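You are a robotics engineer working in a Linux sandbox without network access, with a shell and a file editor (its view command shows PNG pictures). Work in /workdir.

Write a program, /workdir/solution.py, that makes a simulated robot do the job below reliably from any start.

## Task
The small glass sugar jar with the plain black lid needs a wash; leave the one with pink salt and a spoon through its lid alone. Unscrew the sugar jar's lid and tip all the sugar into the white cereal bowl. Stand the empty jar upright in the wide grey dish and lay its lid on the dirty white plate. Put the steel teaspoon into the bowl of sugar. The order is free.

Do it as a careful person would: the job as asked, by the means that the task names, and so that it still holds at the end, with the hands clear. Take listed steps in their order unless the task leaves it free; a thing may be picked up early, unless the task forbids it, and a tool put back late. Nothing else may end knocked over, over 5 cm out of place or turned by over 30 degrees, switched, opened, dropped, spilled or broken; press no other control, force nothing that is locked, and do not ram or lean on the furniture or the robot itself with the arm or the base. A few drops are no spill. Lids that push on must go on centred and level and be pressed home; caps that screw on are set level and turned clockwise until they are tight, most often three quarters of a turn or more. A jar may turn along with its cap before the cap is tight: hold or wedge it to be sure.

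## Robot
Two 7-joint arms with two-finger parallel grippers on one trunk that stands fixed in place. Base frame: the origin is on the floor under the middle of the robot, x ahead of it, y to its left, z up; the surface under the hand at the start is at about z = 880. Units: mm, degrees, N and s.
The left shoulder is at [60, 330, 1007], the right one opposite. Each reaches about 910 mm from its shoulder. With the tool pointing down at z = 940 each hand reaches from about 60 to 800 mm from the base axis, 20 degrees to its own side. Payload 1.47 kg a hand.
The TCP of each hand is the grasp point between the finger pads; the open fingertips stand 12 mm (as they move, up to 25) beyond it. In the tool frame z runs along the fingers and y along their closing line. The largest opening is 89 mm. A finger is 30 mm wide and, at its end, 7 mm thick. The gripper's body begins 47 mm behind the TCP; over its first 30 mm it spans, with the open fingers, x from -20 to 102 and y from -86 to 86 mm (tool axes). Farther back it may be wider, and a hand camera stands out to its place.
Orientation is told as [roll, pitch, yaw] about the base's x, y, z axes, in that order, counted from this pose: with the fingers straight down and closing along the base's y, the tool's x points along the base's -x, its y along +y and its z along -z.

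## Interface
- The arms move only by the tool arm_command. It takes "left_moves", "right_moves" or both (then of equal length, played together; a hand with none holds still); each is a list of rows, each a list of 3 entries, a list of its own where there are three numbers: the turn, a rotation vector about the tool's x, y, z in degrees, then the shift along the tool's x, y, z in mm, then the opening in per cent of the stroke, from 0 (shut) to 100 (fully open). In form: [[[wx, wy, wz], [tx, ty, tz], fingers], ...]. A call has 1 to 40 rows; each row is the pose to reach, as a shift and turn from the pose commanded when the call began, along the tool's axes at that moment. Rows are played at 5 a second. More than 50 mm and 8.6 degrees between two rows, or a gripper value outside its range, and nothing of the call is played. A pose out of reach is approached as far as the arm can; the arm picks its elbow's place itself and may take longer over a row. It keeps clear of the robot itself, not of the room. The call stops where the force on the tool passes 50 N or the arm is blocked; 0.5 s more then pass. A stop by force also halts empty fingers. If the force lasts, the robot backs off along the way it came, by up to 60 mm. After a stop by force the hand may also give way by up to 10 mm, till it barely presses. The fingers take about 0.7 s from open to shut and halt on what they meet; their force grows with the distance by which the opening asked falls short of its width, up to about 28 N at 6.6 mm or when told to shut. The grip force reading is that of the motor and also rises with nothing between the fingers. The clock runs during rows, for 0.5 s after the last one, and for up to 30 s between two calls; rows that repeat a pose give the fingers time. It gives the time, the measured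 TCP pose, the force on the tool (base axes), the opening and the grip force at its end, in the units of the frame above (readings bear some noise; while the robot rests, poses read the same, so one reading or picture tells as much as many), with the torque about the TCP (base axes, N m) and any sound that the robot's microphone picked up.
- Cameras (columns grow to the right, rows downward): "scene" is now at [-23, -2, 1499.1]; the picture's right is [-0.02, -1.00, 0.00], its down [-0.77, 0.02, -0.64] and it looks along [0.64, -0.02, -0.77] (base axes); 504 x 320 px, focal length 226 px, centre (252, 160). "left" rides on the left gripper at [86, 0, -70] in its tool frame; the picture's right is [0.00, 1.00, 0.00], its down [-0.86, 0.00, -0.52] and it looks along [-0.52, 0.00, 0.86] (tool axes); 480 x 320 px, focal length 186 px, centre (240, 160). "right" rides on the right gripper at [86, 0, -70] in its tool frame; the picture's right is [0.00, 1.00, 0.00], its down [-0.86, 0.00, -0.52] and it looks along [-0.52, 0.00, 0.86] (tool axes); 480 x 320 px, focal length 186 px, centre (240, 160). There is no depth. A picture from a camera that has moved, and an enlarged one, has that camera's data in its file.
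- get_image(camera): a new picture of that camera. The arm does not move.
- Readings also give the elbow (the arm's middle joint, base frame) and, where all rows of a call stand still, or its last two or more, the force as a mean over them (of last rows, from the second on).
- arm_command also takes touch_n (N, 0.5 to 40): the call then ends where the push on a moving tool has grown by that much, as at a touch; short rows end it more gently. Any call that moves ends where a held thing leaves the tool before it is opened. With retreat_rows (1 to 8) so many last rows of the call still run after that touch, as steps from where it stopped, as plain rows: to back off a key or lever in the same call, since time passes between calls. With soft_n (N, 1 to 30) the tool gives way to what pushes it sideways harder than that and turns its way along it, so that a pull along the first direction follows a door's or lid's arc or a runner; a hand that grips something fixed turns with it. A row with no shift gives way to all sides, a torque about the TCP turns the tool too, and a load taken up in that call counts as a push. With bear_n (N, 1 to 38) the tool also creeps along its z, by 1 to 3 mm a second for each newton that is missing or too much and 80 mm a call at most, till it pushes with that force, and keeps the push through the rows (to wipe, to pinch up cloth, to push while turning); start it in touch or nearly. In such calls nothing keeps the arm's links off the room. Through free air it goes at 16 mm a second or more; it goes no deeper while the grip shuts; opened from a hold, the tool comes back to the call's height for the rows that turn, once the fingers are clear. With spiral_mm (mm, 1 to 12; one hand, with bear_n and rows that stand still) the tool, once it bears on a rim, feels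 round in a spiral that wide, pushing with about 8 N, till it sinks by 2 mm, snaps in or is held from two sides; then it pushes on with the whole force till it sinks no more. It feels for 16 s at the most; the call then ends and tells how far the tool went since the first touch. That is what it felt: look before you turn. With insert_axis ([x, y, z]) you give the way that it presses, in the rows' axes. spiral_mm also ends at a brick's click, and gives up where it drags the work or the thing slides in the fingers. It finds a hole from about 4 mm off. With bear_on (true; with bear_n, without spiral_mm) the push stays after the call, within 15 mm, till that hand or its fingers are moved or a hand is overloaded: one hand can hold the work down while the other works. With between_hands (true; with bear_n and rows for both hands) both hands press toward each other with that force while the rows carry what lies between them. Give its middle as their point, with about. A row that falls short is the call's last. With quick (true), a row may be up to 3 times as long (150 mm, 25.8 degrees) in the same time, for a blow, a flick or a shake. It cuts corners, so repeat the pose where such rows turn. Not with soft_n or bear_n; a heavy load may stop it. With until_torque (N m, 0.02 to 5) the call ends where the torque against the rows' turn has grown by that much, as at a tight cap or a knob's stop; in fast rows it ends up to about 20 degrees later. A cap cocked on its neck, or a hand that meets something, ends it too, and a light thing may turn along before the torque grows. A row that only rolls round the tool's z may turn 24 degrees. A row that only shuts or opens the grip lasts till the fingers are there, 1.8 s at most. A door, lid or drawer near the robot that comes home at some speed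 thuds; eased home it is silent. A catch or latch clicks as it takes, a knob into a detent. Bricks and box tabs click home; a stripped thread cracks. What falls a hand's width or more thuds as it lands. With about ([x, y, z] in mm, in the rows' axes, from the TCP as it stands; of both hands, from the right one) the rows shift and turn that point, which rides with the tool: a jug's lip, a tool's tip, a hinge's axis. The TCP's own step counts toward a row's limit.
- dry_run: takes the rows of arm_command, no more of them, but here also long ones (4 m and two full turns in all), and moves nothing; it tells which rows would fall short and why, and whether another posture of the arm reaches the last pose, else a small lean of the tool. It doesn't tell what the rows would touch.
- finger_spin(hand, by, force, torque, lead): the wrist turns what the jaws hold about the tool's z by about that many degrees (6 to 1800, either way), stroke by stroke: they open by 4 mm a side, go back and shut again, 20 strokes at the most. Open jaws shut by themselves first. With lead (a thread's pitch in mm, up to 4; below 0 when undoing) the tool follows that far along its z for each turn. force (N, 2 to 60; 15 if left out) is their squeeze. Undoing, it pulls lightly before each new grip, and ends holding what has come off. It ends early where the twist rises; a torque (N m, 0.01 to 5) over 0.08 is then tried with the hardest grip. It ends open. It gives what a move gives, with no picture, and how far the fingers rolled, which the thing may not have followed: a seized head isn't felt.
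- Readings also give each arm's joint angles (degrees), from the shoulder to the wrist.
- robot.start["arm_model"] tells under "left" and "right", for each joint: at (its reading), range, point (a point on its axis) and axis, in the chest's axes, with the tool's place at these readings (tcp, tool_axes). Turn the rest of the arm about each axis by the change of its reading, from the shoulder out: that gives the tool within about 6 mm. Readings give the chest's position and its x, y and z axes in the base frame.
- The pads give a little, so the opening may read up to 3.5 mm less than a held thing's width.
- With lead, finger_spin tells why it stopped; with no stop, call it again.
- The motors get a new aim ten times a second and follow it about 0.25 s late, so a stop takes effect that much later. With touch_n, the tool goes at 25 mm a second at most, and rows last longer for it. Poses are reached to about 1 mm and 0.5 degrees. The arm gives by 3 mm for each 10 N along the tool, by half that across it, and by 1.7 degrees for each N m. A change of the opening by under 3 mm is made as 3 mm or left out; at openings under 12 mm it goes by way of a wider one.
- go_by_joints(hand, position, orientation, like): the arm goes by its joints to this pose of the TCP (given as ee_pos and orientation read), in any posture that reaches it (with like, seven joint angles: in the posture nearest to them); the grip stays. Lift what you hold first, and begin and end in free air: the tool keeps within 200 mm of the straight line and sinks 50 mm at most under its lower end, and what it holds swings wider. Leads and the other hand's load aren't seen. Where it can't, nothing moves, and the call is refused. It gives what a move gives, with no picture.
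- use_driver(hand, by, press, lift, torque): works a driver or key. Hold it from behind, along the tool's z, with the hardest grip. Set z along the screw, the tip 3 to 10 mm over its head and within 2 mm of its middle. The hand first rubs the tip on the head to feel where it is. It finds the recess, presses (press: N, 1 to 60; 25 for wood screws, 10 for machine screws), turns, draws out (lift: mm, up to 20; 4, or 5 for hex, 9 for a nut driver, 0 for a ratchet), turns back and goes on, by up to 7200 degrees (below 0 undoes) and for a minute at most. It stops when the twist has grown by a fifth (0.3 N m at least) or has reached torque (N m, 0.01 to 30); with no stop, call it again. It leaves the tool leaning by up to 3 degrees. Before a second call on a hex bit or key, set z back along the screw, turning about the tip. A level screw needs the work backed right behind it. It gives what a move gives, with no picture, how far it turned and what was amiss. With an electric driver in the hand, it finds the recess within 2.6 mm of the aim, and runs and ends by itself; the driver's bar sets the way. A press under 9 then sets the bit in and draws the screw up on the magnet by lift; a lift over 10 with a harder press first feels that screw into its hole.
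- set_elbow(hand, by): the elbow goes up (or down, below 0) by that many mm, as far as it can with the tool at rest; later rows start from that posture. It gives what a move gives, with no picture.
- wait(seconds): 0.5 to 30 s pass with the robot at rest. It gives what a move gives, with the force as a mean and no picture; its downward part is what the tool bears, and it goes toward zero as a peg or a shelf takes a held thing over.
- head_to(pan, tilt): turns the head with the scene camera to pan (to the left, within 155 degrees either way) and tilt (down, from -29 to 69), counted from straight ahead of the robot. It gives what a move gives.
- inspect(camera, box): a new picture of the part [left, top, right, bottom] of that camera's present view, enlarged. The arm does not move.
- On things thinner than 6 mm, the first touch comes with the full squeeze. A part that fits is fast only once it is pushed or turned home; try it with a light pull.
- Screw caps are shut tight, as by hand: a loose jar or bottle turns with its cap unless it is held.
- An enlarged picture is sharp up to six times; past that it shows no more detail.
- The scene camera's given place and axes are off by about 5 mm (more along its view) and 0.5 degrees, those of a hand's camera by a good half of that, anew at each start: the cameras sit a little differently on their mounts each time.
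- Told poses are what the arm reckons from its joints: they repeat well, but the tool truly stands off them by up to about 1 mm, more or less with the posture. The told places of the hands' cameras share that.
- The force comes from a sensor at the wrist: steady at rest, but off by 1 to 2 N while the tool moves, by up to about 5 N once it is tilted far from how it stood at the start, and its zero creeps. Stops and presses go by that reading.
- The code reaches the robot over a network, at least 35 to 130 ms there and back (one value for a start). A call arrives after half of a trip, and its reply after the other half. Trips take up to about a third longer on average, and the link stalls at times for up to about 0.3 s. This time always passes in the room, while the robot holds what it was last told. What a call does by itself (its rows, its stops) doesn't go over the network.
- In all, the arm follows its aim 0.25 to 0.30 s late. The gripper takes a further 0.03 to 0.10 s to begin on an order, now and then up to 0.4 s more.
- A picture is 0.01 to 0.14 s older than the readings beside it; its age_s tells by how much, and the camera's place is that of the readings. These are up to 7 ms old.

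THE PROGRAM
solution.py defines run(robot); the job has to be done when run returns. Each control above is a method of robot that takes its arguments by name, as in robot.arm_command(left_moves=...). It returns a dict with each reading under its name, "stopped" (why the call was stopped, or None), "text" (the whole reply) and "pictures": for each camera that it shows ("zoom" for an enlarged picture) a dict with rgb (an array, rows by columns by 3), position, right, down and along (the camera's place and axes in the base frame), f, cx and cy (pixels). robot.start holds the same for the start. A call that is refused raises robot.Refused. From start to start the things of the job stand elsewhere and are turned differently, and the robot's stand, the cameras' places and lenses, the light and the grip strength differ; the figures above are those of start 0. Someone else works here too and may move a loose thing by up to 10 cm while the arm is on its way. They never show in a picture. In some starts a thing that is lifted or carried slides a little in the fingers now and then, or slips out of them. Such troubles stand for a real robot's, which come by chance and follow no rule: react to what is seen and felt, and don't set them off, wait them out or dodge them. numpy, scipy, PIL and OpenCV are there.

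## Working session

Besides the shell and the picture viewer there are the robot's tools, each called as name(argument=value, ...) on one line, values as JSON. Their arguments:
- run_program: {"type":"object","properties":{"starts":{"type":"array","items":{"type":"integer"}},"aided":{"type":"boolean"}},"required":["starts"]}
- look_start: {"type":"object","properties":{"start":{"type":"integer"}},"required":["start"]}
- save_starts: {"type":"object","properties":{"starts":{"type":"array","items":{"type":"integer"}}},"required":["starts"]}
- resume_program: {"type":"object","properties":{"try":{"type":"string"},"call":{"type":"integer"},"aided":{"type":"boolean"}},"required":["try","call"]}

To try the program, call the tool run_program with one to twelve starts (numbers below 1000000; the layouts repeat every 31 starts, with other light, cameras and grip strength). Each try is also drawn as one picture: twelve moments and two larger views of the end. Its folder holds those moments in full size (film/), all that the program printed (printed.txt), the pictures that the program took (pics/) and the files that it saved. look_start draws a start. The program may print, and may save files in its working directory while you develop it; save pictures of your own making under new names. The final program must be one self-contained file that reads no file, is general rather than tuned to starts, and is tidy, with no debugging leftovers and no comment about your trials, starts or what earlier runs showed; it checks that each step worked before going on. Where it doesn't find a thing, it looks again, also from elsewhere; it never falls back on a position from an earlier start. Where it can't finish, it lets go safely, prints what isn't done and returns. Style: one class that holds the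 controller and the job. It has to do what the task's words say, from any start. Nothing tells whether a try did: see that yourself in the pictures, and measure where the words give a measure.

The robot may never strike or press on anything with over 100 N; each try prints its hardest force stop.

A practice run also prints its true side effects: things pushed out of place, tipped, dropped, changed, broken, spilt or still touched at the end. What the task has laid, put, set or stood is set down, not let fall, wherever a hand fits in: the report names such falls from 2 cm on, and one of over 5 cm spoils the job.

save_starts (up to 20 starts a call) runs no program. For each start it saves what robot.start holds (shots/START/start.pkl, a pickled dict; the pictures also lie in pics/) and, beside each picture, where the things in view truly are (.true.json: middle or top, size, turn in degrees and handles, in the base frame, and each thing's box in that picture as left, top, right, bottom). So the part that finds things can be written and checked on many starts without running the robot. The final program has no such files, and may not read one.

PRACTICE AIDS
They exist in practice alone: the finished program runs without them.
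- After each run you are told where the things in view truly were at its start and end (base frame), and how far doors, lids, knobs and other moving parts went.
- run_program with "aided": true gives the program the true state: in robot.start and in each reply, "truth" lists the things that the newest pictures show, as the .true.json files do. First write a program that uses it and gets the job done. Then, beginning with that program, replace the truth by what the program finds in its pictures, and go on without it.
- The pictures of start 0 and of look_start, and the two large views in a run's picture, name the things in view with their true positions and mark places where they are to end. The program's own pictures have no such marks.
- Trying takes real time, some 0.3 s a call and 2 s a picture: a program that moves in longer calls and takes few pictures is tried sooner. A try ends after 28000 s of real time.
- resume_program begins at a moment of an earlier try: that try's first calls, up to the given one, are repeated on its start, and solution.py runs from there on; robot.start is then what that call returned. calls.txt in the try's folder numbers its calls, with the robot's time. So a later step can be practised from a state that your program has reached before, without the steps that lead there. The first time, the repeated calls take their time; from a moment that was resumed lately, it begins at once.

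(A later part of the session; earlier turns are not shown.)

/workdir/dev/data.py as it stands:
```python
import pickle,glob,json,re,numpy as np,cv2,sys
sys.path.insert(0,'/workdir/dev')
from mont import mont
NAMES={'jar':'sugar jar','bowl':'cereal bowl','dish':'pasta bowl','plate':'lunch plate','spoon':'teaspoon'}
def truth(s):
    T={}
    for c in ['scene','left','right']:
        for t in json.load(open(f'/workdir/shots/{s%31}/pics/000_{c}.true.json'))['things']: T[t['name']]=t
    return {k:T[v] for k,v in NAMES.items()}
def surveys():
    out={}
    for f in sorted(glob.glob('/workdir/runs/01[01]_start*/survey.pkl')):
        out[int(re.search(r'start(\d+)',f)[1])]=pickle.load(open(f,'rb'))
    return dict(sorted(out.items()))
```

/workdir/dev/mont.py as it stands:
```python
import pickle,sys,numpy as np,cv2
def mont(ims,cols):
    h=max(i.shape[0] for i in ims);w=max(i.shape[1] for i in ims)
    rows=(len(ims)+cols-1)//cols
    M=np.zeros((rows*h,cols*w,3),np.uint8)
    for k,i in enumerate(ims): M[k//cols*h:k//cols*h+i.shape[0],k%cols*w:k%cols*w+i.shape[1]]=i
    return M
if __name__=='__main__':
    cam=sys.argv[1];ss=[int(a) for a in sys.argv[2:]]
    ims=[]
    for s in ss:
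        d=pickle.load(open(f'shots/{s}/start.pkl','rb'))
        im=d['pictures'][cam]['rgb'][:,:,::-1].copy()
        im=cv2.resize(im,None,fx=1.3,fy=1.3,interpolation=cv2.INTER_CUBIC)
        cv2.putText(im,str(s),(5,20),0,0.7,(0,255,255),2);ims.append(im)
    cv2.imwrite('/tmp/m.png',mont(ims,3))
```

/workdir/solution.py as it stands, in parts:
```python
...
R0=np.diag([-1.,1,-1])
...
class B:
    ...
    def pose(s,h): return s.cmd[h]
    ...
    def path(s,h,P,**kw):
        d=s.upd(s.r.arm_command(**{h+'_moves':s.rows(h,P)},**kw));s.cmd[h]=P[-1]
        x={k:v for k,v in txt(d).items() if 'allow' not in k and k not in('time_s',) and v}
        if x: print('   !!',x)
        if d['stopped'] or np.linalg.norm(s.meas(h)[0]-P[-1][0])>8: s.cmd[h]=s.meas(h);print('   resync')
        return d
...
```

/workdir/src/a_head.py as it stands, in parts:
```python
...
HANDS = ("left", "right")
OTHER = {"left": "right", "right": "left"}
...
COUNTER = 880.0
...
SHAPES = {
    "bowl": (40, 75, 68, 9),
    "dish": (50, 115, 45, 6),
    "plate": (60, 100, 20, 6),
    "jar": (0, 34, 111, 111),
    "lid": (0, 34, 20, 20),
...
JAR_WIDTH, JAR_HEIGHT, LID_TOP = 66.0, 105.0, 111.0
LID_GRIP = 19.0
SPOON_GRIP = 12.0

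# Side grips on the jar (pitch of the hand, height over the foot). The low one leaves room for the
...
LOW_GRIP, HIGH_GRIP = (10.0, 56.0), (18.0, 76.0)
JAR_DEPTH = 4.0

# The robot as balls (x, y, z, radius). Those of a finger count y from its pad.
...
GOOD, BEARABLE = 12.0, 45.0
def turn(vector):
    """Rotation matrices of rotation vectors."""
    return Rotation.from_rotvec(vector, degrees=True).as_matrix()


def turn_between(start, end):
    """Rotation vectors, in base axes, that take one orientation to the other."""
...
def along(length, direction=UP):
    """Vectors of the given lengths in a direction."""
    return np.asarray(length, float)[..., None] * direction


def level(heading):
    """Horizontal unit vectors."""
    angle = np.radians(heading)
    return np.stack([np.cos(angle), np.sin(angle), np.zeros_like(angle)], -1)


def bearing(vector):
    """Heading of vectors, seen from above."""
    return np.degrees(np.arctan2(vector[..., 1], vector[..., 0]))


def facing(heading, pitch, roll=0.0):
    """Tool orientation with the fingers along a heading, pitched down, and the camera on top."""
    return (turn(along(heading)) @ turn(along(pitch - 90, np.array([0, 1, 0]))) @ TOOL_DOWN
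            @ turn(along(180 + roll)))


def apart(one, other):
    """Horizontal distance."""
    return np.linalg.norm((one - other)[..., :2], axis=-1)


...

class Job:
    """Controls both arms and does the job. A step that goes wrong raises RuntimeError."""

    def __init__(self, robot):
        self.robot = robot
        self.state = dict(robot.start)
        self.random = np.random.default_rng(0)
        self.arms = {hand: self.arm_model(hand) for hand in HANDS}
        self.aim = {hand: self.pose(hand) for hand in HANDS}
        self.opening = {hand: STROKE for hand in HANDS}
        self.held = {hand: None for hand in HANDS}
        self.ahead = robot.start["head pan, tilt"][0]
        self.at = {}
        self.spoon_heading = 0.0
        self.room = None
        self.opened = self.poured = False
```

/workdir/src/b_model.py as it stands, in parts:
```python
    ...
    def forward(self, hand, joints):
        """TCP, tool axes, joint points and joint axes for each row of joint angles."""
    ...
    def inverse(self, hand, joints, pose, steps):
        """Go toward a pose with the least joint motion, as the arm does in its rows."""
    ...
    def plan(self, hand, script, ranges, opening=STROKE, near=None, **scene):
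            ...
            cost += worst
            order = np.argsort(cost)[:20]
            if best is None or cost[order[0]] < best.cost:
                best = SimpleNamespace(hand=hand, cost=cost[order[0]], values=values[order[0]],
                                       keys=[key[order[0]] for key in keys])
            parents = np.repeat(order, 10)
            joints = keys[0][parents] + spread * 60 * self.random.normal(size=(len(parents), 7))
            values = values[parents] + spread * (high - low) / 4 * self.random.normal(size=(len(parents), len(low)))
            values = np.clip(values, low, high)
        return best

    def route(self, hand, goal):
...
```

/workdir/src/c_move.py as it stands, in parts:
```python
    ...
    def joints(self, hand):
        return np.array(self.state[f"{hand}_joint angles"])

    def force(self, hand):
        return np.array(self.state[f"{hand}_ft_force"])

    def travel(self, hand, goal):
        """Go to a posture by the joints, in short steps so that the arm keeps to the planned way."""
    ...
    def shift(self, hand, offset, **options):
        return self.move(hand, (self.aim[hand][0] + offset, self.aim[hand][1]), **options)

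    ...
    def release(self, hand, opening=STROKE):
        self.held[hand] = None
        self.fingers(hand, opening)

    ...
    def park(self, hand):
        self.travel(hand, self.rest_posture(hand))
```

```bash
cd /workdir/src; cat > e_job.py <<'E'
    # ------------------------------------------------------------------ plans

    def toward(self, hand, place):
        return bearing(place - self.arms[hand].points[0])

    def jar_load(self, grip):
        """The jar as it lies in the hand: its axis and its balls, in tool axes."""
        axis = facing(0.0, grip[0])[2]
        centres = along(np.array([30, 55, 80]) - grip[1], axis) + along(JAR_DEPTH)
        return SimpleNamespace(name="jar", grip=grip, axis=axis, width=JAR_WIDTH, balls=np.c_[centres, [36] * 3])

    def plan_side(self, hand, grip, foot, placing=False, favour=None, **scene):
        """Plan to take the jar from the side at foot(), or to stand it there."""
        def script(heading, back):
            tool = facing(heading, grip[0])
            tcp = foot() + along(grip[1]) - JAR_DEPTH * tool[..., 2]
            poses = [(tcp - along(back, level(heading)) + along(110), tool), (tcp, tool), (tcp + along(100), tool)]
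            cost = ((back - 60) / 40) ** 2 + (0 if favour is None else ((heading - favour) / 60) ** 4)
            return poses[::-1] if placing else poses, cost

        ahead = self.toward(hand, foot())
        return self.plan(hand, script, [(ahead - 85, ahead + 85), (10, 80)], touch=("jar",), **scene)

    def plan_twist(self, hand, hold):
        """Plan the strokes on the lid, with the camera turned away from the holding hand."""
        def script(first, span):
            last, top = np.minimum(first + span, 50), self.at["jar"] + along(LID_TOP + 0 * first)
            begin, end = facing(hold.values[0] + first, 90), facing(hold.values[0] + last, 90)
            poses = [(top + along(110), begin), (top, begin), (top, end), (top + along(110), end)]
            return poses, ((100 - last + first) / 18) ** 2

        return self.plan(hand, script, [(-50, 0), (50, 110)], touch=("jar",), partner=hold.keys[1])

    def plan_top(self, hand, name, height, slack, **scene):
        """Plan to bring the hand down over the lid or the plate, up to slack mm off its middle."""
        def script(heading, lean, short):
            tool = facing(heading, 90 - lean)
            tcp = self.at[name] + along(height) - along(short, level(ahead))
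            return [(tcp + along(110), tool), (tcp, tool)], (lean / 5) ** 2 + (short / 8) ** 2

        ahead = self.toward(hand, self.at[name])
        return self.plan(hand, script, [(ahead - 150, ahead + 150), (-14, 14), (0, slack)],
                         touch=("counter", "plate", "lid"), **scene)

    def plan_pour(self, hand, **scene):
        """Plan to roll the jar over the bowl till it stands on its head."""
        load = self.jar_load(HIGH_GRIP)
        mouth = along(JAR_DEPTH) + (JAR_HEIGHT - HIGH_GRIP[1]) * load.axis

        def script(heading, way, last_pitch, drift):
            poses = []
            for roll, height in ((0, 225), (50, 180), (90, 152), (112, 142), (134, 146), (156, 152), (178, 152)):
                pitch = HIGH_GRIP[0] + (last_pitch - HIGH_GRIP[0]) * max(0, roll / 90 - 1)
                tool = facing(heading + drift * roll / 180, pitch, np.where(way < 0, -roll, roll))
                place = self.at["bowl"] + along(height) - 28 * (tool @ load.axis) * (1, 1, 0)
                poses.append((place - tool @ mouth, tool))
            return poses, ((last_pitch + 4) / 5) ** 2 + (drift / 25) ** 2

        ahead = self.toward(hand, self.at["bowl"])
        return self.plan(hand, script, [(ahead - 85, ahead + 85), (-1, 1), (-8, 12), (-40, 40)],
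                         opening=JAR_WIDTH, load=load.balls, touch=("jar",), **scene)

    def plan_pinch(self, hand, flip):
        """Plan to pinch the spoon's handle, the camera over its head (flip 0) or its end (180)."""
        def script(lean, sway):
            heading = self.spoon_heading + flip
            tool = turn(along(sway, level(heading))) @ facing(heading, 90 - lean)
            tip = self.at["spoon"] - SPOON_GRIP * level(self.spoon_heading)
            rise = 1 + 16 * np.abs(tool[..., 2, 0]) + 10 * np.abs(tool[..., 2, 1])
            tcp = tip + along(rise) - 25 * tool[..., 2]
            poses = [(tcp - 40 * tool[..., 2] + along(50), tool), (tcp, tool), (tcp + along(110), tool)]
            return poses, (lean / 10) ** 2 + (sway / 4) ** 2

        return self.plan(hand, script, [(-40, 40), (-10, 10)], opening=SPOON_OPENING, touch=("counter",))

    def spoon_load(self, pinch):
        """The spoon as it lies in the hand: its axes, its head and its balls, in tool axes."""
        tcp, tool = pinch.poses()[1]
        points = (self.at["spoon"] + along(5) + along([50, 0, -60], level(self.spoon_heading)) - tcp) @ tool
        return SimpleNamespace(name="spoon", axes=tool.T @ turn(along(self.spoon_heading)), head=points[0],
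                               width=2.0, balls=np.c_[points, [14] * 3])

    def plan_dip(self, hand, load, **scene):
        """Plan to lower the spoon, head first, till it lies in the sugar and leans on the rim."""
        def script(heading, slope):
            tool = turn(along(heading)) @ turn(along(slope, np.array([0, 1, 0]))) @ load.axes.T
            tcp = self.at["bowl"] + along(SHAPES["bowl"][3] + 12) + 10 * level(heading) - tool @ load.head
            poses = [(tcp + along(110), tool), (tcp, tool), (tcp - 50 * tool[..., 2] + along(60), tool)]
            return poses, ((slope - 38) / 5) ** 2

        return self.plan(hand, script, [(-180, 180), (35, 50)], opening=SPOON_OPENING, touch=("counter", "bowl"), **scene)

    def plan_unscrewing(self, foot):
        """The best way to share holding and twisting between the hands, were the jar at foot."""
        options, kept = [], self.at["jar"]
        self.at["jar"] = foot
        for holder in sorted(HANDS, key=lambda hand: -apart(self.at["plate"], self.arms[hand].points[0])):
            turner = OTHER[holder]
            hold = self.plan_side(holder, LOW_GRIP, lambda: self.at["jar"], favour=self.toward(turner, foot))
            twist = self.plan_twist(turner, hold)
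            lay = self.plan_top(turner, "plate", 25, 20, near=twist.keys[-1], partner=hold.keys[1])
            options.append(SimpleNamespace(hold=hold, cost=max(hold.cost, twist.cost, lay.cost)))
            if options[-1].cost < GOOD:
                break
        self.at["jar"] = kept
        return cheapest(options)

    def plan_carry(self, goal, grips):
        """The best hand and grip to carry the jar to goal()."""
        options = []
        for grip in grips:
            for hand in HANDS:
                take = self.plan_side(hand, grip, lambda: self.at["jar"])
                put = self.plan_side(hand, grip, goal, placing=True, near=take.keys[-1])
                options.append(SimpleNamespace(hand=hand, grip=grip, cost=max(take.cost, put.cost)))
            if cheapest(options).cost < GOOD:
                break
        return cheapest(options)

    def free_spots(self):
        """Bare places between the things on the counter, those handiest for both arms first."""
        known = np.array([place for place in self.at.values()])
        hull = cv2.convexHull(known[:, :2].astype(np.float32))
        spots = np.array([(x, y, COUNTER) for x in range(200, 800, 20) for y in range(-500, 500, 20)
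                          if cv2.pointPolygonTest(hull, (x, y), True) > -15])
        gaps = [apart(spots, place) - (SHAPES[name][1] if name in SHAPES else 70)
                for name, place in self.at.items() if name != "jar"]
        if self.room is not None:
            gaps.append(self.room(spots + along(20)) + 15)
        gap = np.min(gaps, 0)
        reach = np.array([apart(spots, self.arms[hand].points[0]) for hand in HANDS])
        cost = np.sum(((reach - 530) / 70) ** 2, 0) + (np.maximum(0, 140 - gap) / 25) ** 2
        chosen = []
        for spot in spots[np.argsort(cost)][gap[np.argsort(cost)] > 60]:
            if len(chosen) < 5 and all(apart(spot, other) > 55 for other in chosen):
                chosen.append(spot)
        return chosen

    # ------------------------------------------------------------------ handling

    def approach(self, name, planner):
        """Go to where a plan begins and look again; plan anew if the thing is no longer there."""
        for _ in range(4):
            plan = planner()
            if plan.cost > BEARABLE:
                raise RuntimeError(f"the {plan.hand} hand has no safe way to the {name or 'counter'}")
            self.travel(plan.hand, plan.keys[0])
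            if name is None or self.look_again(name, plan.hand) < 15:
                return plan
        raise RuntimeError(f"the {name} does not stay in one place")

    def hold_jar(self, hand, grip, favour=None):
        """Close a hand round the standing jar."""
        self.release(hand)
        plan = self.approach("jar", lambda: self.plan_side(hand, grip, lambda: self.at["jar"], favour=favour))
        self.move(hand, *plan.poses()[:2], step=20)
        self.grip(hand, "jar", JAR_WIDTH - 6, JAR_WIDTH + 5)
        tcp, tool = self.pose(hand)
        self.at["jar"][:2] = (tcp + JAR_DEPTH * tool[:, 2])[:2]
        return plan

    def lift_jar(self, hand, grip):
        plan = self.hold_jar(hand, grip)
        above = plan.poses()[2]
        self.held[hand], self.came_from = self.jar_load(grip), self.at.pop("jar")
        self.move(hand, above, step=20)

    def set_down(self, hand, pose):
        """Lower what a hand holds to about this pose, till it touches."""
        self.move(hand, (pose[0] + along(18), pose[1]), step=20)
        return self.move(hand, (pose[0] - along(12), pose[1]), step=4, touch=3.5)

    def stand_jar(self, hand, name, foot):
        grip = self.held[hand].grip
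        plan = self.approach(name, lambda: self.plan_side(hand, grip, foot, placing=True))
        above, down, away = plan.poses()
        self.move(hand, above)
        if not self.set_down(hand, down):
            raise RuntimeError("the jar found nothing to stand on")
        self.release(hand)
        self.at["jar"] = foot().copy()
        self.move(hand, away, step=20)

    def dish_floor(self):
        return self.at["dish"] + along(SHAPES["dish"][3])

    def carry_jar(self, carry, name, foot):
        self.park(OTHER[carry.hand])
        self.lift_jar(carry.hand, carry.grip)
        self.stand_jar(carry.hand, name, foot)

    def bring_jar_near(self):
        """Give a plan for unscrewing, first moving the jar if both hands cannot work on it where it is."""
        best = self.plan_unscrewing(self.at["jar"])
        if best.cost < 1.5 * GOOD:
            return best
        move = None
        for spot in self.free_spots():
            there = self.plan_unscrewing(spot)
            if there.cost < best.cost - 5:
                carry = self.plan_carry(spot.copy, CARRY_GRIPS)
                if carry.cost < min(best.cost, BEARABLE):
                    best, move = there, (carry, None, spot.copy)
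            if best.cost < GOOD:
                break
        if move:
            self.carry_jar(*move)
        return best

    # ------------------------------------------------------------------ steps of the job

    def unscrew(self):
        holder = self.bring_jar_near().hold.hand
        turner = OTHER[holder]
        self.park(turner)
        hold = self.hold_jar(holder, LOW_GRIP, favour=self.toward(turner, self.at["jar"]))
        hold.keys[1] = self.joints(holder)
        twist = self.approach(None, lambda: self.plan_twist(turner, hold))
        above, (top, begin), (_, end), away = twist.poses()
        rise = THREAD_PITCH * turn_between(begin, end)[2] / 360
        self.move(turner, above)
        for stroke in range(12):
            grip = top + along(min(stroke * rise, 3))
            self.move(turner, (grip, begin), step=20, angle=20)
            width = self.grip(turner, "lid", JAR_WIDTH - 4, JAR_WIDTH + 7)
            self.move(turner, (grip + along(rise), end), angle=8)
            before = self.force(turner)[2]
            self.shift(turner, along(4.5))
            if before - self.force(turner)[2] < 2.5:
                break
            self.shift(turner, along(-4.5))
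            self.release(turner)
        else:
            raise RuntimeError("the lid did not come off")
        self.held[turner] = SimpleNamespace(name="lid", width=width, balls=np.array([[0, 0, 5, 34]]))
        self.opened = True
        self.move(turner, away, step=15)
        self.lay_lid(turner)
        self.release(holder)
        self.move(holder, hold.poses()[0], step=20)

    def lay_lid(self, hand):
        height = SHAPES["plate"][3] + LID_GRIP
        plan = self.approach("plate", lambda: self.plan_top(hand, "plate", height, 20))
        above, down = plan.poses()
        self.move(hand, above)
        if not self.set_down(hand, down):
            raise RuntimeError("the lid found nothing to lie on")
        self.release(hand)
        self.at["lid"] = down[0] - along(LID_GRIP)
        self.move(hand, above, step=25)
        self.park(hand)

    def pour(self):
        options = []
        for hand in HANDS:
            take = self.plan_side(hand, HIGH_GRIP, lambda: self.at["jar"])
            tip = self.plan_pour(hand, near=take.keys[-1])
            put = self.plan_side(hand, HIGH_GRIP, self.dish_floor, placing=True, near=tip.keys[0])
            options.append(SimpleNamespace(hand=hand, direct=put.cost < 2 * GOOD,
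                                           cost=max(take.cost, tip.cost) + min(put.cost, 2 * GOOD) / 3))
        best = cheapest(options)
        hand = best.hand
        self.park(OTHER[hand])
        self.lift_jar(hand, HIGH_GRIP)
        poses = self.approach("bowl", lambda: self.plan_pour(hand)).poses()
        self.move(hand, *poses[:3])
        self.move(hand, *poses[3:], angle=3)
        self.shake(hand)
        self.move(hand, *poses[-2::-1])
        self.poured = True
        if best.direct:
            self.stand_jar(hand, "dish", self.dish_floor)
        else:
            self.stand_jar(hand, None, (self.free_spots() + [self.came_from])[0].copy)

    def shake(self, hand):
        tcp, tool = self.aim[hand]
        self.move(hand, *[(tcp + along(12), tool), (tcp, tool)] * 3, (tcp, tool), (tcp, tool))

    def put_jar_in_dish(self):
        self.carry_jar(self.plan_carry(self.dish_floor, CARRY_GRIPS), "dish", self.dish_floor)

    def put_spoon_in_bowl(self):
        def best_pinch():
            options = []
            for hand in HANDS:
                for flip in (0, 180):
                    pinch = self.plan_pinch(hand, flip)
                    if pinch.cost < BEARABLE:
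                        pinch.cost = max(pinch.cost, self.plan_dip(hand, self.spoon_load(pinch), near=pinch.keys[-1]).cost)
                    options.append(pinch)
            best = cheapest(options)
            self.park(OTHER[best.hand])
            return best

        for hand in HANDS:
            self.park(hand)
        pinch = self.approach("spoon", best_pinch)
        hand, (above, down, away) = pinch.hand, pinch.poses()
        self.release(hand, SPOON_OPENING)
        self.move(hand, above, (down[0] + along(12), down[1]), step=20)
        if self.move(hand, (down[0] - along(4), down[1]), step=3, touch=3):
            self.shift(hand, along(2.5))
        self.grip(hand, "spoon", 1.5, 14)
        load = self.held[hand] = self.spoon_load(pinch)
        del self.at["spoon"]
        self.move(hand, away, step=20)
        above, down, away = self.approach("bowl", lambda: self.plan_dip(hand, load)).poses()
        self.move(hand, above, (down[0] + along(20), down[1]), step=20)
        self.move(hand, down, step=4, touch=2.5)
        self.release(hand, SPOON_OPENING)
        self.move(hand, away, step=20)
        self.park(hand)

    def run(self):
        self.survey()
        self.unscrew()
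        self.pour()
        if apart(self.at["jar"], self.at["dish"]) > 30:
            self.put_jar_in_dish()
        self.put_spoon_in_bowl()


def run(robot):
    Job(robot).run()
E
cat > d_see.py <<'E'
E
python - <<'E'
import re
s=open('a_head.py').read()
s=s.replace("SPOON_GRIP = 12.0\n","THREAD_PITCH = 3.0\nSPOON_GRIP, SPOON_OPENING = 12.0, 30.0\n")
s=s.replace("JAR_DEPTH = 4.0\n","CARRY_GRIPS = (HIGH_GRIP, (40.0, 76.0))\nJAR_DEPTH = 4.0\n")
s=s.replace("class Job:",'''def cheapest(options):
    return min(options, key=lambda option: option.cost)


class Job:''')
s=s.replace("        self.room = None\n","        self.room = self.came_from = None\n")
open('a_head.py','w').write(s)
s=open('b_model.py').read()
s=s.replace("""            values = np.clip(values, low, high)
        return best""","""            values = np.clip(values, low, high)
        best.poses = lambda: script(*best.values)[0]
        return best""")
open('b_model.py','w').write(s)
E
cat > /workdir/dev/build.py <<'E'
import sys
src=''.join(open(f'/workdir/src/{n}.py').read() for n in('a_head','b_model','c_move','d_see','e_job'))
for x in sys.argv[1:]: src+='\n\n'+open(f'/workdir/dev/{x}.py').read()
open('/workdir/solution.py','w').write(src)
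E
cat > /workdir/dev/log.py <<'E'
import time,sys,traceback
def P(*a): print(*[np.round(x,1).tolist() if isinstance(x,(np.ndarray,float,np.floating)) else x for x in a])
def _wrap(name,after):
    f=getattr(Job,name)
    def g(s,*a,**k):
        t=time.process_time();r=f(s,*a,**k);after(s,r,time.process_time()-t,*a,**k);return r
    setattr(Job,name,g)
_wrap('plan',lambda s,r,t,*a,**k:P('      plan',a[1].__qualname__.split('.')[1],a[0],'cost',r.cost,r.values,r.keys[1].round().astype(int),'%.1fs'%t))
_wrap('route',lambda s,r,t,*a,**k:P('      route',a[0],len(r),[np.abs(x).max().round() for x in np.diff([s.joints(a[0])]+r,axis=0)]))
def _sw(s,r,t,h,g):
    if not r: P('!! swing failed',h,s.joints(h),g,s.state.get('text','')[:0])
_wrap('swing',_sw)
def _mv(s,r,t,h,*a,**k):
    d=s.state;P('   ',d['time_s'],sys._getframe(2).f_code.co_name,h,d[h+'_ee_pos'],'F',d[h+'_ft_force'],'T',d[h+'_ft_torque'],'w',d[h+'_width'],d[h+'_grip_force'],'touch' if r is True else '')
_wrap('move',_mv);_wrap('fingers',_mv)
E
cat > /workdir/dev/aid.py <<'E'
NAMES={'jar':'sugar jar','bowl':'cereal bowl','dish':'pasta bowl','plate':'lunch plate','spoon':'teaspoon','lid':'sugar jar lid'}
def _truth(s,d):
    tr=d.get('truth') or []
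    T=s.__dict__.setdefault('T',{})
    for t in (tr['things'] if isinstance(tr,dict) else tr): T[t['name']]=t
    return T
def _set(s,n):
    t=s.T[NAMES[n]];s.at[n]=np.array(t['centre'][:2]+[t['foot_top_z'][0] if n in('jar','lid') else 880.],float)
    if n=='spoon': s.spoon_heading=t['yaw']
def survey(s):
    _truth(s,s.robot.start)
    for h in HANDS: s.park(h)
    _truth(s,s.robot.get_image(camera='scene'))
    for n in('jar','bowl','dish','plate','spoon'): _set(s,n)
def look_again(s,n,h):
    _truth(s,s.robot.get_image(camera=h));old=s.at[n];_set(s,n);d=apart(old,s.at[n])
    if d>3: P('!! moved',n,d,s.state['time_s'])
    return d
Job.survey=survey;Job.look_again=look_again
E
cat > /workdir/dev/fake.py <<'E'
"""kinematic stand-in for checking the planner offline"""
import sys,pickle,json,io,contextlib,time,traceback;sys.path[:0]=['/workdir','/workdir/dev']
import numpy as np
import solution as S
from data import truth,NAMES
class Fake:
    class Refused(Exception): pass
    def __init__(s,n):
        s.start=pickle.load(open(f'/workdir/shots/{n}/start.pkl','rb'));s.T=truth(n);s.start['truth']=list(s.T.values())
        s.j=S.Job(s);s.q={h:s.j.joints(h) for h in S.HANDS};s.aim=dict(s.j.aim);s.w={h:89 for h in S.HANDS};s.t=0;s.k=0
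    def rep(s,stop=None):
        d={'stopped':stop,'time_s':round(s.t,1)}
        for h in S.HANDS:
            p,R=[x[0] for x in s.j.forward(h,s.q[h])[:2]]
            d.update({h+'_ee_pos':p.round(1).tolist(),h+'_orientation':S.Rotation.from_matrix(R@S.TOOL_DOWN).as_euler('xyz',degrees=True).tolist(),h+'_joint angles':s.q[h].tolist(),h+'_width':s.w[h],h+'_ft_force':[0,0,0]})
        return d
    def go_by_joints(s,hand,position,orientation,like):
        s.t+=.8+np.abs(s.q[hand]-like).max()/45;s.q[hand]=np.array(like);s.aim[hand]=tuple(x[0] for x in s.j.forward(hand,like)[:2]);return s.rep()
    def get_image(s,camera):
        if 'jar' in s.job.at and hasattr(s.job,'T'): s.T['jar']['centre']=s.job.at['jar'].tolist()
        return {'truth':list(s.T.values())}
    def arm_command(s,touch_n=None,**k):
        (h,rows),=k.items();h=h[:-6];p0,R0=s.aim[h]
        for w,t,g in rows:
            s.aim[h]=(p0+R0@t,R0@S.turn(np.array(w,float)));s.q[h]=s.j.inverse(h,s.q[h][None],s.aim[h],4)[0];s.t+=.2
            s.w[h]=g*.89 if g else (6 if s.w[h]<40 else 66)
        s.t+=.6
        return s.rep('touch' if touch_n else None)
if __name__=='__main__':
    for n in map(int,sys.argv[1:]):
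        r=Fake(n);buf=io.StringIO();t=time.time();err=''
        with contextlib.redirect_stdout(buf):
            try: r.job=S.Job(r);r.job.run()
            except Exception as e: err=repr(e);traceback.print_exc(file=buf)
        open(f'/tmp/fake{n}.txt','w').write(buf.getvalue())
        L=buf.getvalue().split('\n');used=[]
        for i,l in enumerate(L):
            if l.strip().startswith('plan'): last=l.split()
            if 'route' in l and i and L[i-1].strip().startswith('plan'): used.append(f'{last[1][5:]}/{last[2][0]}:{last[4]}')
        print(n,'cpu %.0f'%(time.time()-t),'t %.0f'%r.t,err,' '.join(used),flush=True)
E
cd /workdir; python dev/build.py log aid; OMP_NUM_THREADS=1 python dev/fake.py 7; cat /tmp/fake7.txt | cut -c1-150
```

```text
7 cpu 8 t 116  side/r:4.7 twist/l:0.9 top/l:0.7 side/r:1.1 pour/r:7.8 side/r:1.9 dip/r:1.0 dip/r:1.1
      route left 1 [np.float64(136.0)]
      route right 1 [np.float64(141.0)]
      plan plan_side right cost 4.9 [-6.6, 59.9] [35, 31, 27, 110, -110, 76, 136] 0.3s
      plan plan_twist left cost 0.8 [-41.3, 100.9] [-3, 16, 33, 96, -9, 71, -16] 0.4s
      plan plan_top left cost 0.5 [29.1, 1.5, 0.0] [0, 45, 14, 64, -11, 71, 43] 0.2s
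    13.4 release right [348.5, -631.9, 1351.0] F [0, 0, 0] T [0.0, 0.0, 0.0] w 89.0 0.0 
      plan plan_side right cost 4.7 [-3.1, 55.7] [61, 27, -5, 112, -106, 61, 141] 0.3s
      route right 1 [np.float64(127.0)]
    20.8 hold_jar right [547.1, 94.2, 936.7] F [0, 0, 0] T [0.0, 0.0, 0.0] w 89.0 0.0 
    21.6 grip right [547.1, 94.2, 936.7] F [0, 0, 0] T [0.0, 0.0, 0.0] w 66 0.0 
      plan plan_twist left cost 0.9 [-47.5, 107.8] [-23, 23, 59, 95, -20, 73, -11] 0.5s
      route left 1 [np.float64(59.0)]
    25.3 unscrew left [551.0, 94.0, 1101.0] F [0, 0, 0] T [0.0, 0.0, 0.0] w 89.0 0.1 
    27.1 unscrew left [551.0, 94.0, 991.0] F [0, 0, 0] T [0.0, 0.0, 0.0] w 89.0 0.1 
    27.9 grip left [551.0, 94.0, 991.0] F [0, 0, 0] T [0.0, 0.0, 0.0] w 66 0.1 
    31.1 unscrew left [551.0, 94.0, 991.8] F [0, 0, 0] T [0.0, 0.0, 0.0] w 66 0.1 
    31.9 shift left [551.0, 94.0, 996.3] F [0, 0, 0] T [0.0, 0.0, 0.0] w 66 0.1 
    33.9 unscrew left [551.0, 94.0, 1101.0] F [0, 0, 0] T [0.0, 0.0, 0.0] w 66 0.1 
      plan plan_top left cost 0.7 [26.2, 1.6, 0.5] [-10, 48, 32, 64, -25, 74, 46] 0.2s
      route left 1 [np.float64(39.0)]
    36.4 lay_lid left [724.5, 236.1, 1015.0] F [0, 0, 0] T [0.0, 0.0, 0.0] w 66 0.1 
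    38.0 set_down left [724.5, 236.1, 923.0] F [0, 0, 0] T [0.0, 0.0, 0.0] w 66 0.1 
    40.2 set_down left [724.5, 236.1, 893.0] F [0, 0, 0] T [0.0, 0.0, 0.0] w 66 0.1 touch
    41.0 release left [724.5, 236.1, 893.0] F [0, 0, 0] T [0.0, 0.0, 0.0] w 89.0 0.1 
    42.6 lay_lid left [724.6, 236.0, 1015.0] F [0, 0, 0] T [0.0, 0.0, 0.0] w 89.0 0.1 
      route left 1 [np.float64(85.0)]
    46.9 release right [547.1, 94.2, 936.7] F [0, 0, 0] T [0.0, 0.0, 0.0] w 89.0 0.0 
    48.9 unscrew right [491.5, 97.2, 1046.7] F [0, 0, 0] T [0.0, 0.0, 0.0] w 89.0 0.0 
      plan plan_side left cost 317.2 [-110.7, 60.9] [-15, 33, 20, 97, 56, 87, -129] 0.3s
      plan plan_pour left cost 8.0 [-82.7, -0.0, 8.5, -8.1] [-17, -7, -16, 133, 57, 99, -83] 0.8s
      plan plan_side left cost 89.0 [-67.7, 16.4] [16, 39, 46, 93, 162, 10, 168] 0.3s
      plan plan_side right cost 1.1 [-7.0, 60.8] [53, 24, 4, 108, -95, 60, 129] 0.3s
      plan plan_pour right cost 7.9 [19.2, -0.5, 8.2, 6.2] [54, 27, 13, 93, -100, 44, 63] 0.7s
      plan plan_side right cost 1.9 [-70.1, 59.4] [33, 8, 8, 129, -63, 91, 140] 0.3s
    49.7 release right [491.5, 97.2, 1046.7] F [0, 0, 0] T [0.0, 0.0, 0.0] w 89.0 0.0 
      plan plan_side right cost 1.1 [-9.3, 60.1] [54, 25, 4, 107, -93, 62, 129] 0.3s
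      route right 1 [np.float64(13.0)]
    53.0 hold_jar right [547.3, 94.6, 957.2] F [0, 0, 0] T [0.0, 0.0, 0.0] w 89.0 0.0 
    53.8 grip right [547.3, 94.6, 957.2] F [0, 0, 0] T [0.0, 0.0, 0.0] w 66 0.0 
    55.6 lift_jar right [547.3, 94.6, 1057.2] F [0, 0, 0] T [0.0, 0.0, 0.0] w 66 0.0 
      plan plan_pour right cost 7.8 [18.0, -1.0, 8.5, -1.5] [57, 27, 10, 92, -97, 48, 63] 0.7s
      route right 1 [np.float64(22.0)]
    60.4 pour right [486.5, 265.1, 1030.5] F [0, 0, 0] T [0.0, 0.0, 0.0] w 66 0.0 
    67.4 pour right [479.3, 317.4, 1058.5] F [0, 0, 0] T [0.0, 0.0, 0.0] w 66 0.0 
    69.6 shake right [479.3, 317.4, 1058.5] F [0, 0, 0] T [0.0, 0.0, 0.0] w 66 0.0 
    76.2 pour right [454.4, 311.8, 1077.2] F [0, 0, 0] T [0.0, 0.0, 0.0] w 66 0.0 
      plan plan_side right cost 1.9 [-72.3, 59.8] [35, 9, 6, 127, -62, 93, 141] 0.3s
      route right 1 [np.float64(48.0)]
    79.7 stand_jar right [468.8, -266.4, 1063.2] F [0, 0, 0] T [0.0, 0.0, 0.0] w 66 0.0 
    81.3 set_down right [468.8, -266.4, 981.2] F [0, 0, 0] T [0.0, 0.0, 0.0] w 66 0.0 
    83.5 set_down right [468.8, -266.4, 951.2] F [0, 0, 0] T [0.0, 0.0, 0.0] w 66 0.0 touch
    84.3 release right [468.8, -266.4, 951.2] F [0, 0, 0] T [0.0, 0.0, 0.0] w 89.0 0.0 
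    86.3 stand_jar right [450.8, -209.4, 1073.3] F [0, 0, 0] T [0.0, 0.0, 0.0] w 89.0 0.0 
      route right 1 [np.float64(130.0)]
      plan plan_pinch left cost 10.3 [-20.6, -0.6] [-2, 65, 68, 61, -69, 67, -148] 0.3s
      plan plan_dip left cost 4.2 [-76.6, 40.8] [-1, 17, 30, 113, -47, 104, -33] 0.3s
      plan plan_pinch left cost 4.9 [18.5, -0.6] [27, 49, 3, 61, -5, 52, 8] 0.3s
      plan plan_dip left cost 3.6 [-89.9, 35.8] [18, 3, 8, 127, -48, 84, 136] 0.3s
      plan plan_pinch right cost 6.5 [-14.2, -3.4] [18, 48, 15, 61, -23, 62, -121] 0.3s
      plan plan_dip right cost 1.8 [174.4, 40.9] [68, 51, 3, 59, -63, 64, -79] 0.3s
      plan plan_pinch right cost 4.7 [15.1, 2.4] [29, 47, -4, 61, -8, 60, 53] 0.3s
      plan plan_dip right cost 1.0 [-128.6, 37.4] [56, 38, -1, 90, -35, 0, 39] 0.3s
      route right 1 [np.float64(80.0)]
    95.8 release right [711.4, -32.5, 998.3] F [0, 0, 0] T [0.0, 0.0, 0.0] w 30.0 0.0 
    97.4 put_spoon_in_bowl right [721.6, -35.1, 921.7] F [0, 0, 0] T [0.0, 0.0, 0.0] w 30.0 0.0 
    99.2 put_spoon_in_bowl right [721.6, -35.1, 905.7] F [0, 0, 0] T [0.0, 0.0, 0.0] w 30.0 0.0 touch
    100.0 shift right [721.6, -35.1, 908.2] F [0, 0, 0] T [0.0, 0.0, 0.0] w 30.0 0.0 
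    100.8 grip right [721.6, -35.1, 908.2] F [0, 0, 0] T [0.0, 0.0, 0.0] w 6 0.0 
    102.6 put_spoon_in_bowl right [721.7, -35.1, 1019.7] F [0, 0, 0] T [0.0, 0.0, 0.0] w 6 0.0 
      plan plan_dip right cost 1.1 [-127.7, 37.7] [56, 38, -1, 90, -32, -2, 35] 0.3s
      route right 1 [np.float64(68.0)]
    107.5 put_spoon_in_bowl right [470.3, 327.2, 974.5] F [0, 0, 0] T [0.0, 0.0, 0.0] w 6 0.0 
    109.1 put_spoon_in_bowl right [470.3, 327.2, 954.5] F [0, 0, 0] T [0.0, 0.0, 0.0] w 6 0.0 touch
    109.9 release right [470.3, 327.2, 954.5] F [0, 0, 0] T [0.0, 0.0, 0.0] w 30.0 0.0 
    111.5 put_spoon_in_bowl right [447.6, 294.5, 1044.6] F [0, 0, 0] T [0.0, 0.0, 0.0] w 30.0 0.0 
      route right 1 [np.float64(96.0)]
```

```bash
cd /workdir; python - <<'E'
s=open('src/e_job.py').read()
s=s.replace("def script(heading, way, last_pitch, drift):","def script(heading, way, last_pitch, drift, lift):")
s=s.replace("""place = self.at["bowl"] + along(height) - 28""","""place = self.at["bowl"] + along(height + lift * roll / 180) - 28""")
s=s.replace("((last_pitch + 4) / 5) ** 2 + (drift / 25) ** 2","((last_pitch + 4) / 5) ** 2 + (drift / 25) ** 2 + (lift / 15) ** 2")
s=s.replace("(-8, 12), (-40, 40)],","(-8, 12), (-40, 40), (0, 30)],")
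open('src/e_job.py','w').write(s)
E
python dev/build.py log aid; export OMP_NUM_THREADS=1; (python dev/fake.py $(seq 0 2 30) > /tmp/a.txt &  python dev/fake.py $(seq 1 2 30) > /tmp/b.txt; wait); sort -n /tmp/a.txt /tmp/b.txt
```

```text
0 cpu 10 t 117  side/r:5.2 twist/l:0.8 top/l:0.4 side/r:1.7 pour/r:2.8 side/r:1.3 dip/r:1.6 dip/r:2.0
1 cpu 12 t 132  side/r:1.5 side/r:0.3 side/r:3.8 twist/l:0.9 top/l:0.3 side/r:1.0 pour/r:2.9 side/r:1.8 dip/r:0.7 dip/r:0.7
2 cpu 13 t 134  side/r:1.4 side/r:0.5 side/r:3.7 twist/l:0.9 top/l:0.4 side/r:1.0 pour/r:3.2 side/r:2.1 dip/r:1.1 dip/r:1.3
3 cpu 13 t 137  side/r:1.5 side/r:0.7 side/r:6.5 twist/l:1.4 top/l:0.3 side/r:0.9 pour/r:3.0 side/r:1.4 dip/r:0.9 dip/r:0.9
4 cpu 10 t 121  side/l:10.3 twist/r:1.9 top/r:3.2 side/l:2.0 pour/l:2.8 side/l:1.7 dip/r:1.1 dip/r:1.1
5 cpu 8 t 113  side/r:3.5 twist/l:0.9 top/l:0.4 side/r:1.0 pour/r:3.0 side/r:1.5 dip/r:1.2 dip/r:1.3
6 cpu 9 t 115  side/r:4.9 twist/l:1.2 top/l:0.4 side/r:1.1 pour/r:2.9 side/r:1.4 dip/r:1.0 dip/r:1.0
7 cpu 8 t 116  side/r:4.7 twist/l:0.9 top/l:0.7 side/r:1.1 pour/r:2.5 side/r:1.9 dip/r:1.0 dip/r:1.1
8 cpu 12 t 137  side/r:1.4 side/r:0.5 side/r:6.2 twist/l:1.4 top/l:0.4 side/r:0.9 pour/r:3.4 side/r:1.3 dip/r:1.1 dip/r:0.9
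9 cpu 19 t 141  side/l:1.6 side/l:1.2 side/r:4.5 twist/l:1.8 top/l:0.4 side/r:1.0 pour/r:3.0 side/r:1.7 dip/r:1.1 dip/r:1.1
10 cpu 8 t 113  side/r:4.8 twist/l:1.0 top/l:0.3 side/r:1.1 pour/r:3.1 side/r:1.9 dip/r:0.5 dip/l:0.5
11 cpu 10 t 118  side/r:5.5 twist/l:0.8 top/l:0.4 side/r:1.2 pour/r:3.4 side/r:1.0 dip/r:1.2 dip/r:0.6
12 cpu 15 t 40 RuntimeError('the left hand has no safe way to the counter') side/r:1.7 side/r:0.6 side/r:7.5
13 cpu 9 t 117  side/r:3.9 twist/l:1.5 top/l:3.5 side/r:0.8 pour/r:3.4 side/r:1.6 dip/r:0.9 dip/r:0.9
14 cpu 10 t 121  side/r:3.6 twist/l:1.4 top/l:0.6 side/r:0.7 pour/r:3.5 side/r:3.0 dip/r:0.4 dip/r:0.4
15 cpu 9 t 112  side/r:3.9 twist/l:0.9 top/l:0.4 side/r:0.8 pour/r:3.2 side/r:1.6 dip/r:0.3 dip/r:0.3
16 cpu 10 t 118  side/r:4.9 twist/l:1.0 top/l:0.3 side/r:1.1 pour/r:3.6 side/r:3.4 dip/r:0.6 dip/r:0.6
17 cpu 9 t 118  side/r:3.8 twist/l:1.4 top/l:0.4 side/r:0.7 pour/r:3.4 side/r:1.3 dip/r:1.3 dip/r:1.0
18 cpu 10 t 116  side/r:4.2 twist/l:1.7 top/l:0.5 side/r:1.0 pour/r:3.1 side/r:1.6 dip/r:0.5 dip/r:0.5
19 cpu 9 t 113  side/r:4.2 twist/l:1.3 top/l:3.1 side/r:0.9 pour/r:2.9 side/r:1.4 dip/r:0.9 dip/r:0.3
20 cpu 15 t 141  side/l:2.9 side/l:0.1 side/r:8.6 twist/l:1.2 top/l:0.7 side/r:0.8 pour/r:2.6 side/r:2.9 dip/r:0.6 dip/r:0.6
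21 cpu 10 t 117  side/r:5.3 twist/l:0.9 top/l:0.4 side/r:1.1 pour/r:3.0 side/r:1.7 dip/r:1.2 dip/r:1.4
22 cpu 10 t 115  side/r:3.8 twist/l:1.5 top/l:0.4 side/r:0.7 pour/r:3.4 side/r:1.4 dip/r:0.7 dip/r:0.7
23 cpu 9 t 118  side/r:4.2 twist/l:1.3 top/l:2.7 side/r:0.9 pour/r:3.4 side/r:1.7 dip/r:0.9 dip/r:0.8
24 cpu 15 t 137  side/r:1.9 side/r:1.7 side/r:8.7 twist/l:1.2 top/l:0.1 side/r:1.0 pour/r:2.9 side/r:1.5 dip/r:1.3 dip/r:0.5
25 cpu 10 t 115  side/r:5.4 twist/l:1.1 top/l:0.4 side/r:1.6 pour/r:2.9 side/r:1.5 dip/r:0.7 dip/r:0.7
26 cpu 14 t 139  side/r:3.4 side/r:1.0 side/r:9.3 twist/l:1.4 top/l:0.7 side/r:0.8 pour/r:3.1 side/r:1.5 dip/r:0.9 dip/r:0.8
27 cpu 9 t 113  side/r:4.8 twist/l:0.4 top/l:0.7 side/r:0.5 pour/r:4.7 side/r:1.1 pinch/r:46735.9 dip/l:0.9
28 cpu 9 t 122  side/r:4.1 twist/l:0.9 top/l:2.7 side/r:0.8 pour/r:3.5 side/r:1.8 dip/r:2.1 dip/r:2.7
29 cpu 13 t 135  side/l:1.7 side/l:0.2 side/r:3.7 twist/l:1.8 top/l:0.4 side/r:0.8 pour/r:3.1 side/r:1.5 dip/r:1.0 dip/r:1.0
30 cpu 11 t 128  side/l:16.1 twist/r:1.0 top/r:6.2 side/l:2.7 pour/l:6.9 side/l:1.8 dip/r:2.5 dip/r:1.1
```

```bash
cd /workdir; grep plan /tmp/fake12.txt | cut -c1-140; echo; grep plan /tmp/fake30.txt | cut -c1-140 | head -20
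```

```text
      plan plan_side right cost 7.2 [24.5, 42.1] [-49, 72, 77, 151, 2, -73, -70] 0.3s
      plan plan_twist left cost 2226.7 [-38.0, 83.7] [45, 59, -10, 24, 8, 97, 28] 0.4s
      plan plan_top left cost 0.6 [72.2, -0.7, 0.4] [16, 40, -14, 71, 10, 70, 74] 0.2s
      plan plan_side left cost 5.0 [9.6, 57.8] [47, 39, 17, 95, -103, 76, 131] 0.3s
      plan plan_twist right cost 1.3 [-47.3, 108.3] [3, 12, 20, 98, -4, 70, 61] 0.4s
      plan plan_top right cost 6388.8 [60.0, 14.0, 19.2] [40, 72, 6, 22, -2, 68, -19] 0.2s
      plan plan_side right cost 4.0 [-19.4, 67.9] [-46, -20, 90, 148, -100, 51, 154] 0.3s
      plan plan_twist left cost 560.2 [-50.0, 110.0] [40, 43, 15, 53, -10, 86, -17] 0.4s
      plan plan_top left cost 0.5 [57.9, -0.5, 1.1] [7, 39, 0, 72, 0, 69, 65] 0.2s
      plan plan_side left cost 5.0 [0.3, 57.7] [40, 34, 30, 107, -111, 78, 134] 0.3s
      plan plan_twist right cost 1.2 [-46.8, 101.9] [-8, -1, 29, 114, 0, 67, 67] 0.4s
      plan plan_top right cost 6801.9 [51.9, 14.0, 16.9] [41, 68, 4, 25, -1, 69, -10] 0.2s
      plan plan_side left cost 2.4 [-33.0, 64.9] [35, 36, 22, 115, 30, -49, -28] 0.3s
      plan plan_side left cost 0.2 [-41.7, 60.6] [35, 31, 23, 125, 21, -50, -21] 0.3s
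      plan plan_side right cost 1.7 [13.2, 47.2] [-12, 20, 44, 151, 22, -63, -19] 0.3s
      plan plan_side right cost 0.7 [0.7, 63.3] [10, 15, 36, 156, 48, -70, -15] 0.3s
      plan plan_side right cost 8.7 [35.1, 27.1] [-55, 72, 77, 155, -4, -62, -71] 0.3s
      plan plan_twist left cost 549.9 [-37.7, 105.7] [36, 42, 14, 53, -10, 85, 45] 0.4s
      plan plan_top left cost 0.7 [85.2, -0.4, 0.0] [11, 39, -6, 72, 5, 69, 90] 0.2s
      plan plan_side left cost 5.4 [37.9, 56.8] [74, 56, -16, 67, -64, 89, 121] 0.3s
      plan plan_twist right cost 0.7 [-50.0, 103.3] [2, 10, 23, 101, -4, 69, 39] 0.5s
      plan plan_top right cost 7349.7 [39.1, 14.0, 20.0] [42, 68, 0, 25, -1, 69, 3] 0.2s
      plan plan_side left cost 2.4 [-33.7, 60.6] [29, 37, 29, 115, 30, -50, -32] 0.3s
      plan plan_side left cost 1.8 [-68.2, 54.1] [-26, 59, 73, 126, -9, -23, -54] 0.3s
      plan plan_side right cost 1.7 [12.8, 48.6] [-12, 20, 44, 151, 23, -63, -19] 0.3s
      plan plan_side right cost 0.5 [29.8, 54.3] [-18, 16, 37, 155, -9, -59, -8] 0.3s
      plan plan_side right cost 4.0 [-34.2, 49.5] [-68, -30, 104, 138, -84, 48, 147] 0.3s
      plan plan_twist left cost 4094.6 [-47.4, 106.7] [42, 60, 30, 26, -27, 96, -28] 0.4s
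      plan plan_top left cost 0.4 [42.3, -0.4, 0.5] [9, 39, -3, 71, 2, 70, 48] 0.2s
      plan plan_side left cost 5.4 [-41.5, 48.9] [8, 73, 69, 106, 12, -65, -68] 0.3s
      plan plan_twist right cost 2.2 [-45.2, 96.1] [-6, 5, 22, 108, -2, 68, 103] 0.4s
      plan plan_top right cost 5898.7 [19.1, 14.0, 17.8] [44, 73, -5, 20, 0, 68, 24] 0.2s
      plan plan_side right cost 20.2 [97.3, 47.1] [-10, 63, 44, 69, 50, 60, -114] 0.3s
      plan plan_twist left cost 1622.7 [-12.1, 59.8] [42, 73, -108, 34, 96, 114, 92] 0.5s
      plan plan_top left cost 1.5 [115.2, 0.2, 0.3] [46, 69, -84, 67, 68, 93, 95] 0.2s
      plan plan_side left cost 42.5 [-61.7, 77.1] [-9, 31, 23, 108, 108, 49, -145] 0.3s
      plan plan_twist right cost 5027.4 [-5.0, 60.5] [32, 61, 1, 21, -1, 95, 99] 0.5s
      plan plan_top right cost 6492.6 [25.1, 13.3, 17.2] [44, 72, -4, 22, 0, 67, 18] 0.2s
      plan plan_side right cost 14.5 [80.6, 66.7] [-33, 64, 67, 95, 46, 31, -119] 0.3s
      plan plan_twist left cost 3332.8 [-1.9, 98.2] [34, 70, -102, 12, 97, 111, 99] 0.5s
      plan plan_top left cost 1.6 [103.0, 0.8, 0.5] [45, 64, -77, 67, 61, 89, 84] 0.2s
      plan plan_side left cost 19.5 [-92.1, 70.4] [-26, 64, 58, 82, 41, 51, -113] 0.3s
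      plan plan_twist right cost 3411.7 [-26.0, 65.1] [34, 69, -98, 12, 93, 111, 139] 0.5s
      plan plan_top right cost 8092.7 [-108.0, -14.0, 17.7] [38, 68, 12, 25, -5, 70, 150] 0.2s
      plan plan_side right cost 1.7 [11.2, 49.7] [-19, 25, 54, 149, 28, -66, -26] 0.3s
      plan plan_side right cost 0.6 [29.4, 56.0] [-16, 16, 35, 155, -9, -59, -7] 0.3s
      plan plan_side right cost 7.5 [34.8, 32.2] [-54, 71, 76, 155, -4, -63, -69] 0.3s
      plan plan_twist left cost 550.8 [-37.9, 100.3] [36, 42, 14, 53, -9, 85, 44] 0.5s
    twist = self.approach(None, lambda: self.plan_twist(turner, hold))
    raise RuntimeError(f"the {plan.hand} hand has no safe way to the {name or 'counter'}")

      plan plan_side right cost 16.6 [-3.4, 10.0] [43, -24, 40, 169, -83, 65, 148] 0.3s
      plan plan_twist left cost 1.1 [-50.0, 103.9] [23, 9, 39, 104, -6, 69, 11] 0.5s
      plan plan_top left cost 0.5 [49.4, 0.5, 0.0] [6, 15, 12, 109, -4, 56, 69] 0.2s
      plan plan_side left cost 14.6 [7.6, 10.0] [32, 41, 65, 121, -101, 115, 142] 0.3s
      plan plan_twist right cost 1.0 [-47.6, 107.9] [-22, -44, 49, 136, 32, 78, 50] 0.5s
      plan plan_top right cost 6.4 [44.0, 10.4, 4.0] [44, 46, 3, 63, -2, 60, 2] 0.2s
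      plan plan_side left cost 16.1 [6.9, 10.0] [29, 45, 70, 122, -105, 119, 141] 0.3s
      plan plan_twist right cost 1.0 [-47.1, 96.2] [-14, -38, 44, 137, 26, 75, 56] 0.5s
      plan plan_top right cost 6.2 [49.0, 10.2, 5.8] [43, 46, 3, 64, -1, 61, -3] 0.2s
      plan plan_side left cost 2.7 [-36.2, 56.1] [-25, 69, 98, 154, -145, 87, 105] 0.3s
      plan plan_pour left cost 5.5 [38.8, 0.3, -1.8, 8.3, 19.1] [-26, 19, 117, 131, -60, 120, 94] 0.8s
      plan plan_side left cost 3.2 [-43.7, 57.2] [37, 47, 53, 93, -130, 54, 113] 0.3s
      plan plan_side right cost 646.9 [124.9, 77.3] [105, -13, -100, 137, 47, 87, -139] 0.3s
      plan plan_pour right cost 16.9 [127.1, -0.3, -0.4, 11.6, 24.2] [13, 44, 26, 78, -126, -81, 14] 0.8s
      plan plan_side right cost 3.0 [39.6, 58.9] [36, -32, -107, 155, -132, -54, 32] 0.3s
      plan plan_side left cost 2.7 [-35.2, 49.5] [-25, 61, 99, 153, -141, 84, 110] 0.3s
      plan plan_pour left cost 6.9 [-131.2, -0.9, -1.0, 12.7, 15.1] [-81, 76, 107, 144, 2, 64, -32] 0.8s
      plan plan_side left cost 1.8 [-120.1, 48.6] [14, 80, 80, 81, -12, 28, -73] 0.4s
      plan plan_pinch left cost 70.0 [40.0, -10.0] [72, 66, -40, 44, -3, 60, 88] 0.3s
      plan plan_pinch left cost 71.5 [-40.0, 10.0] [72, 66, -40, 44, -3, 61, -92] 0.3s
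```

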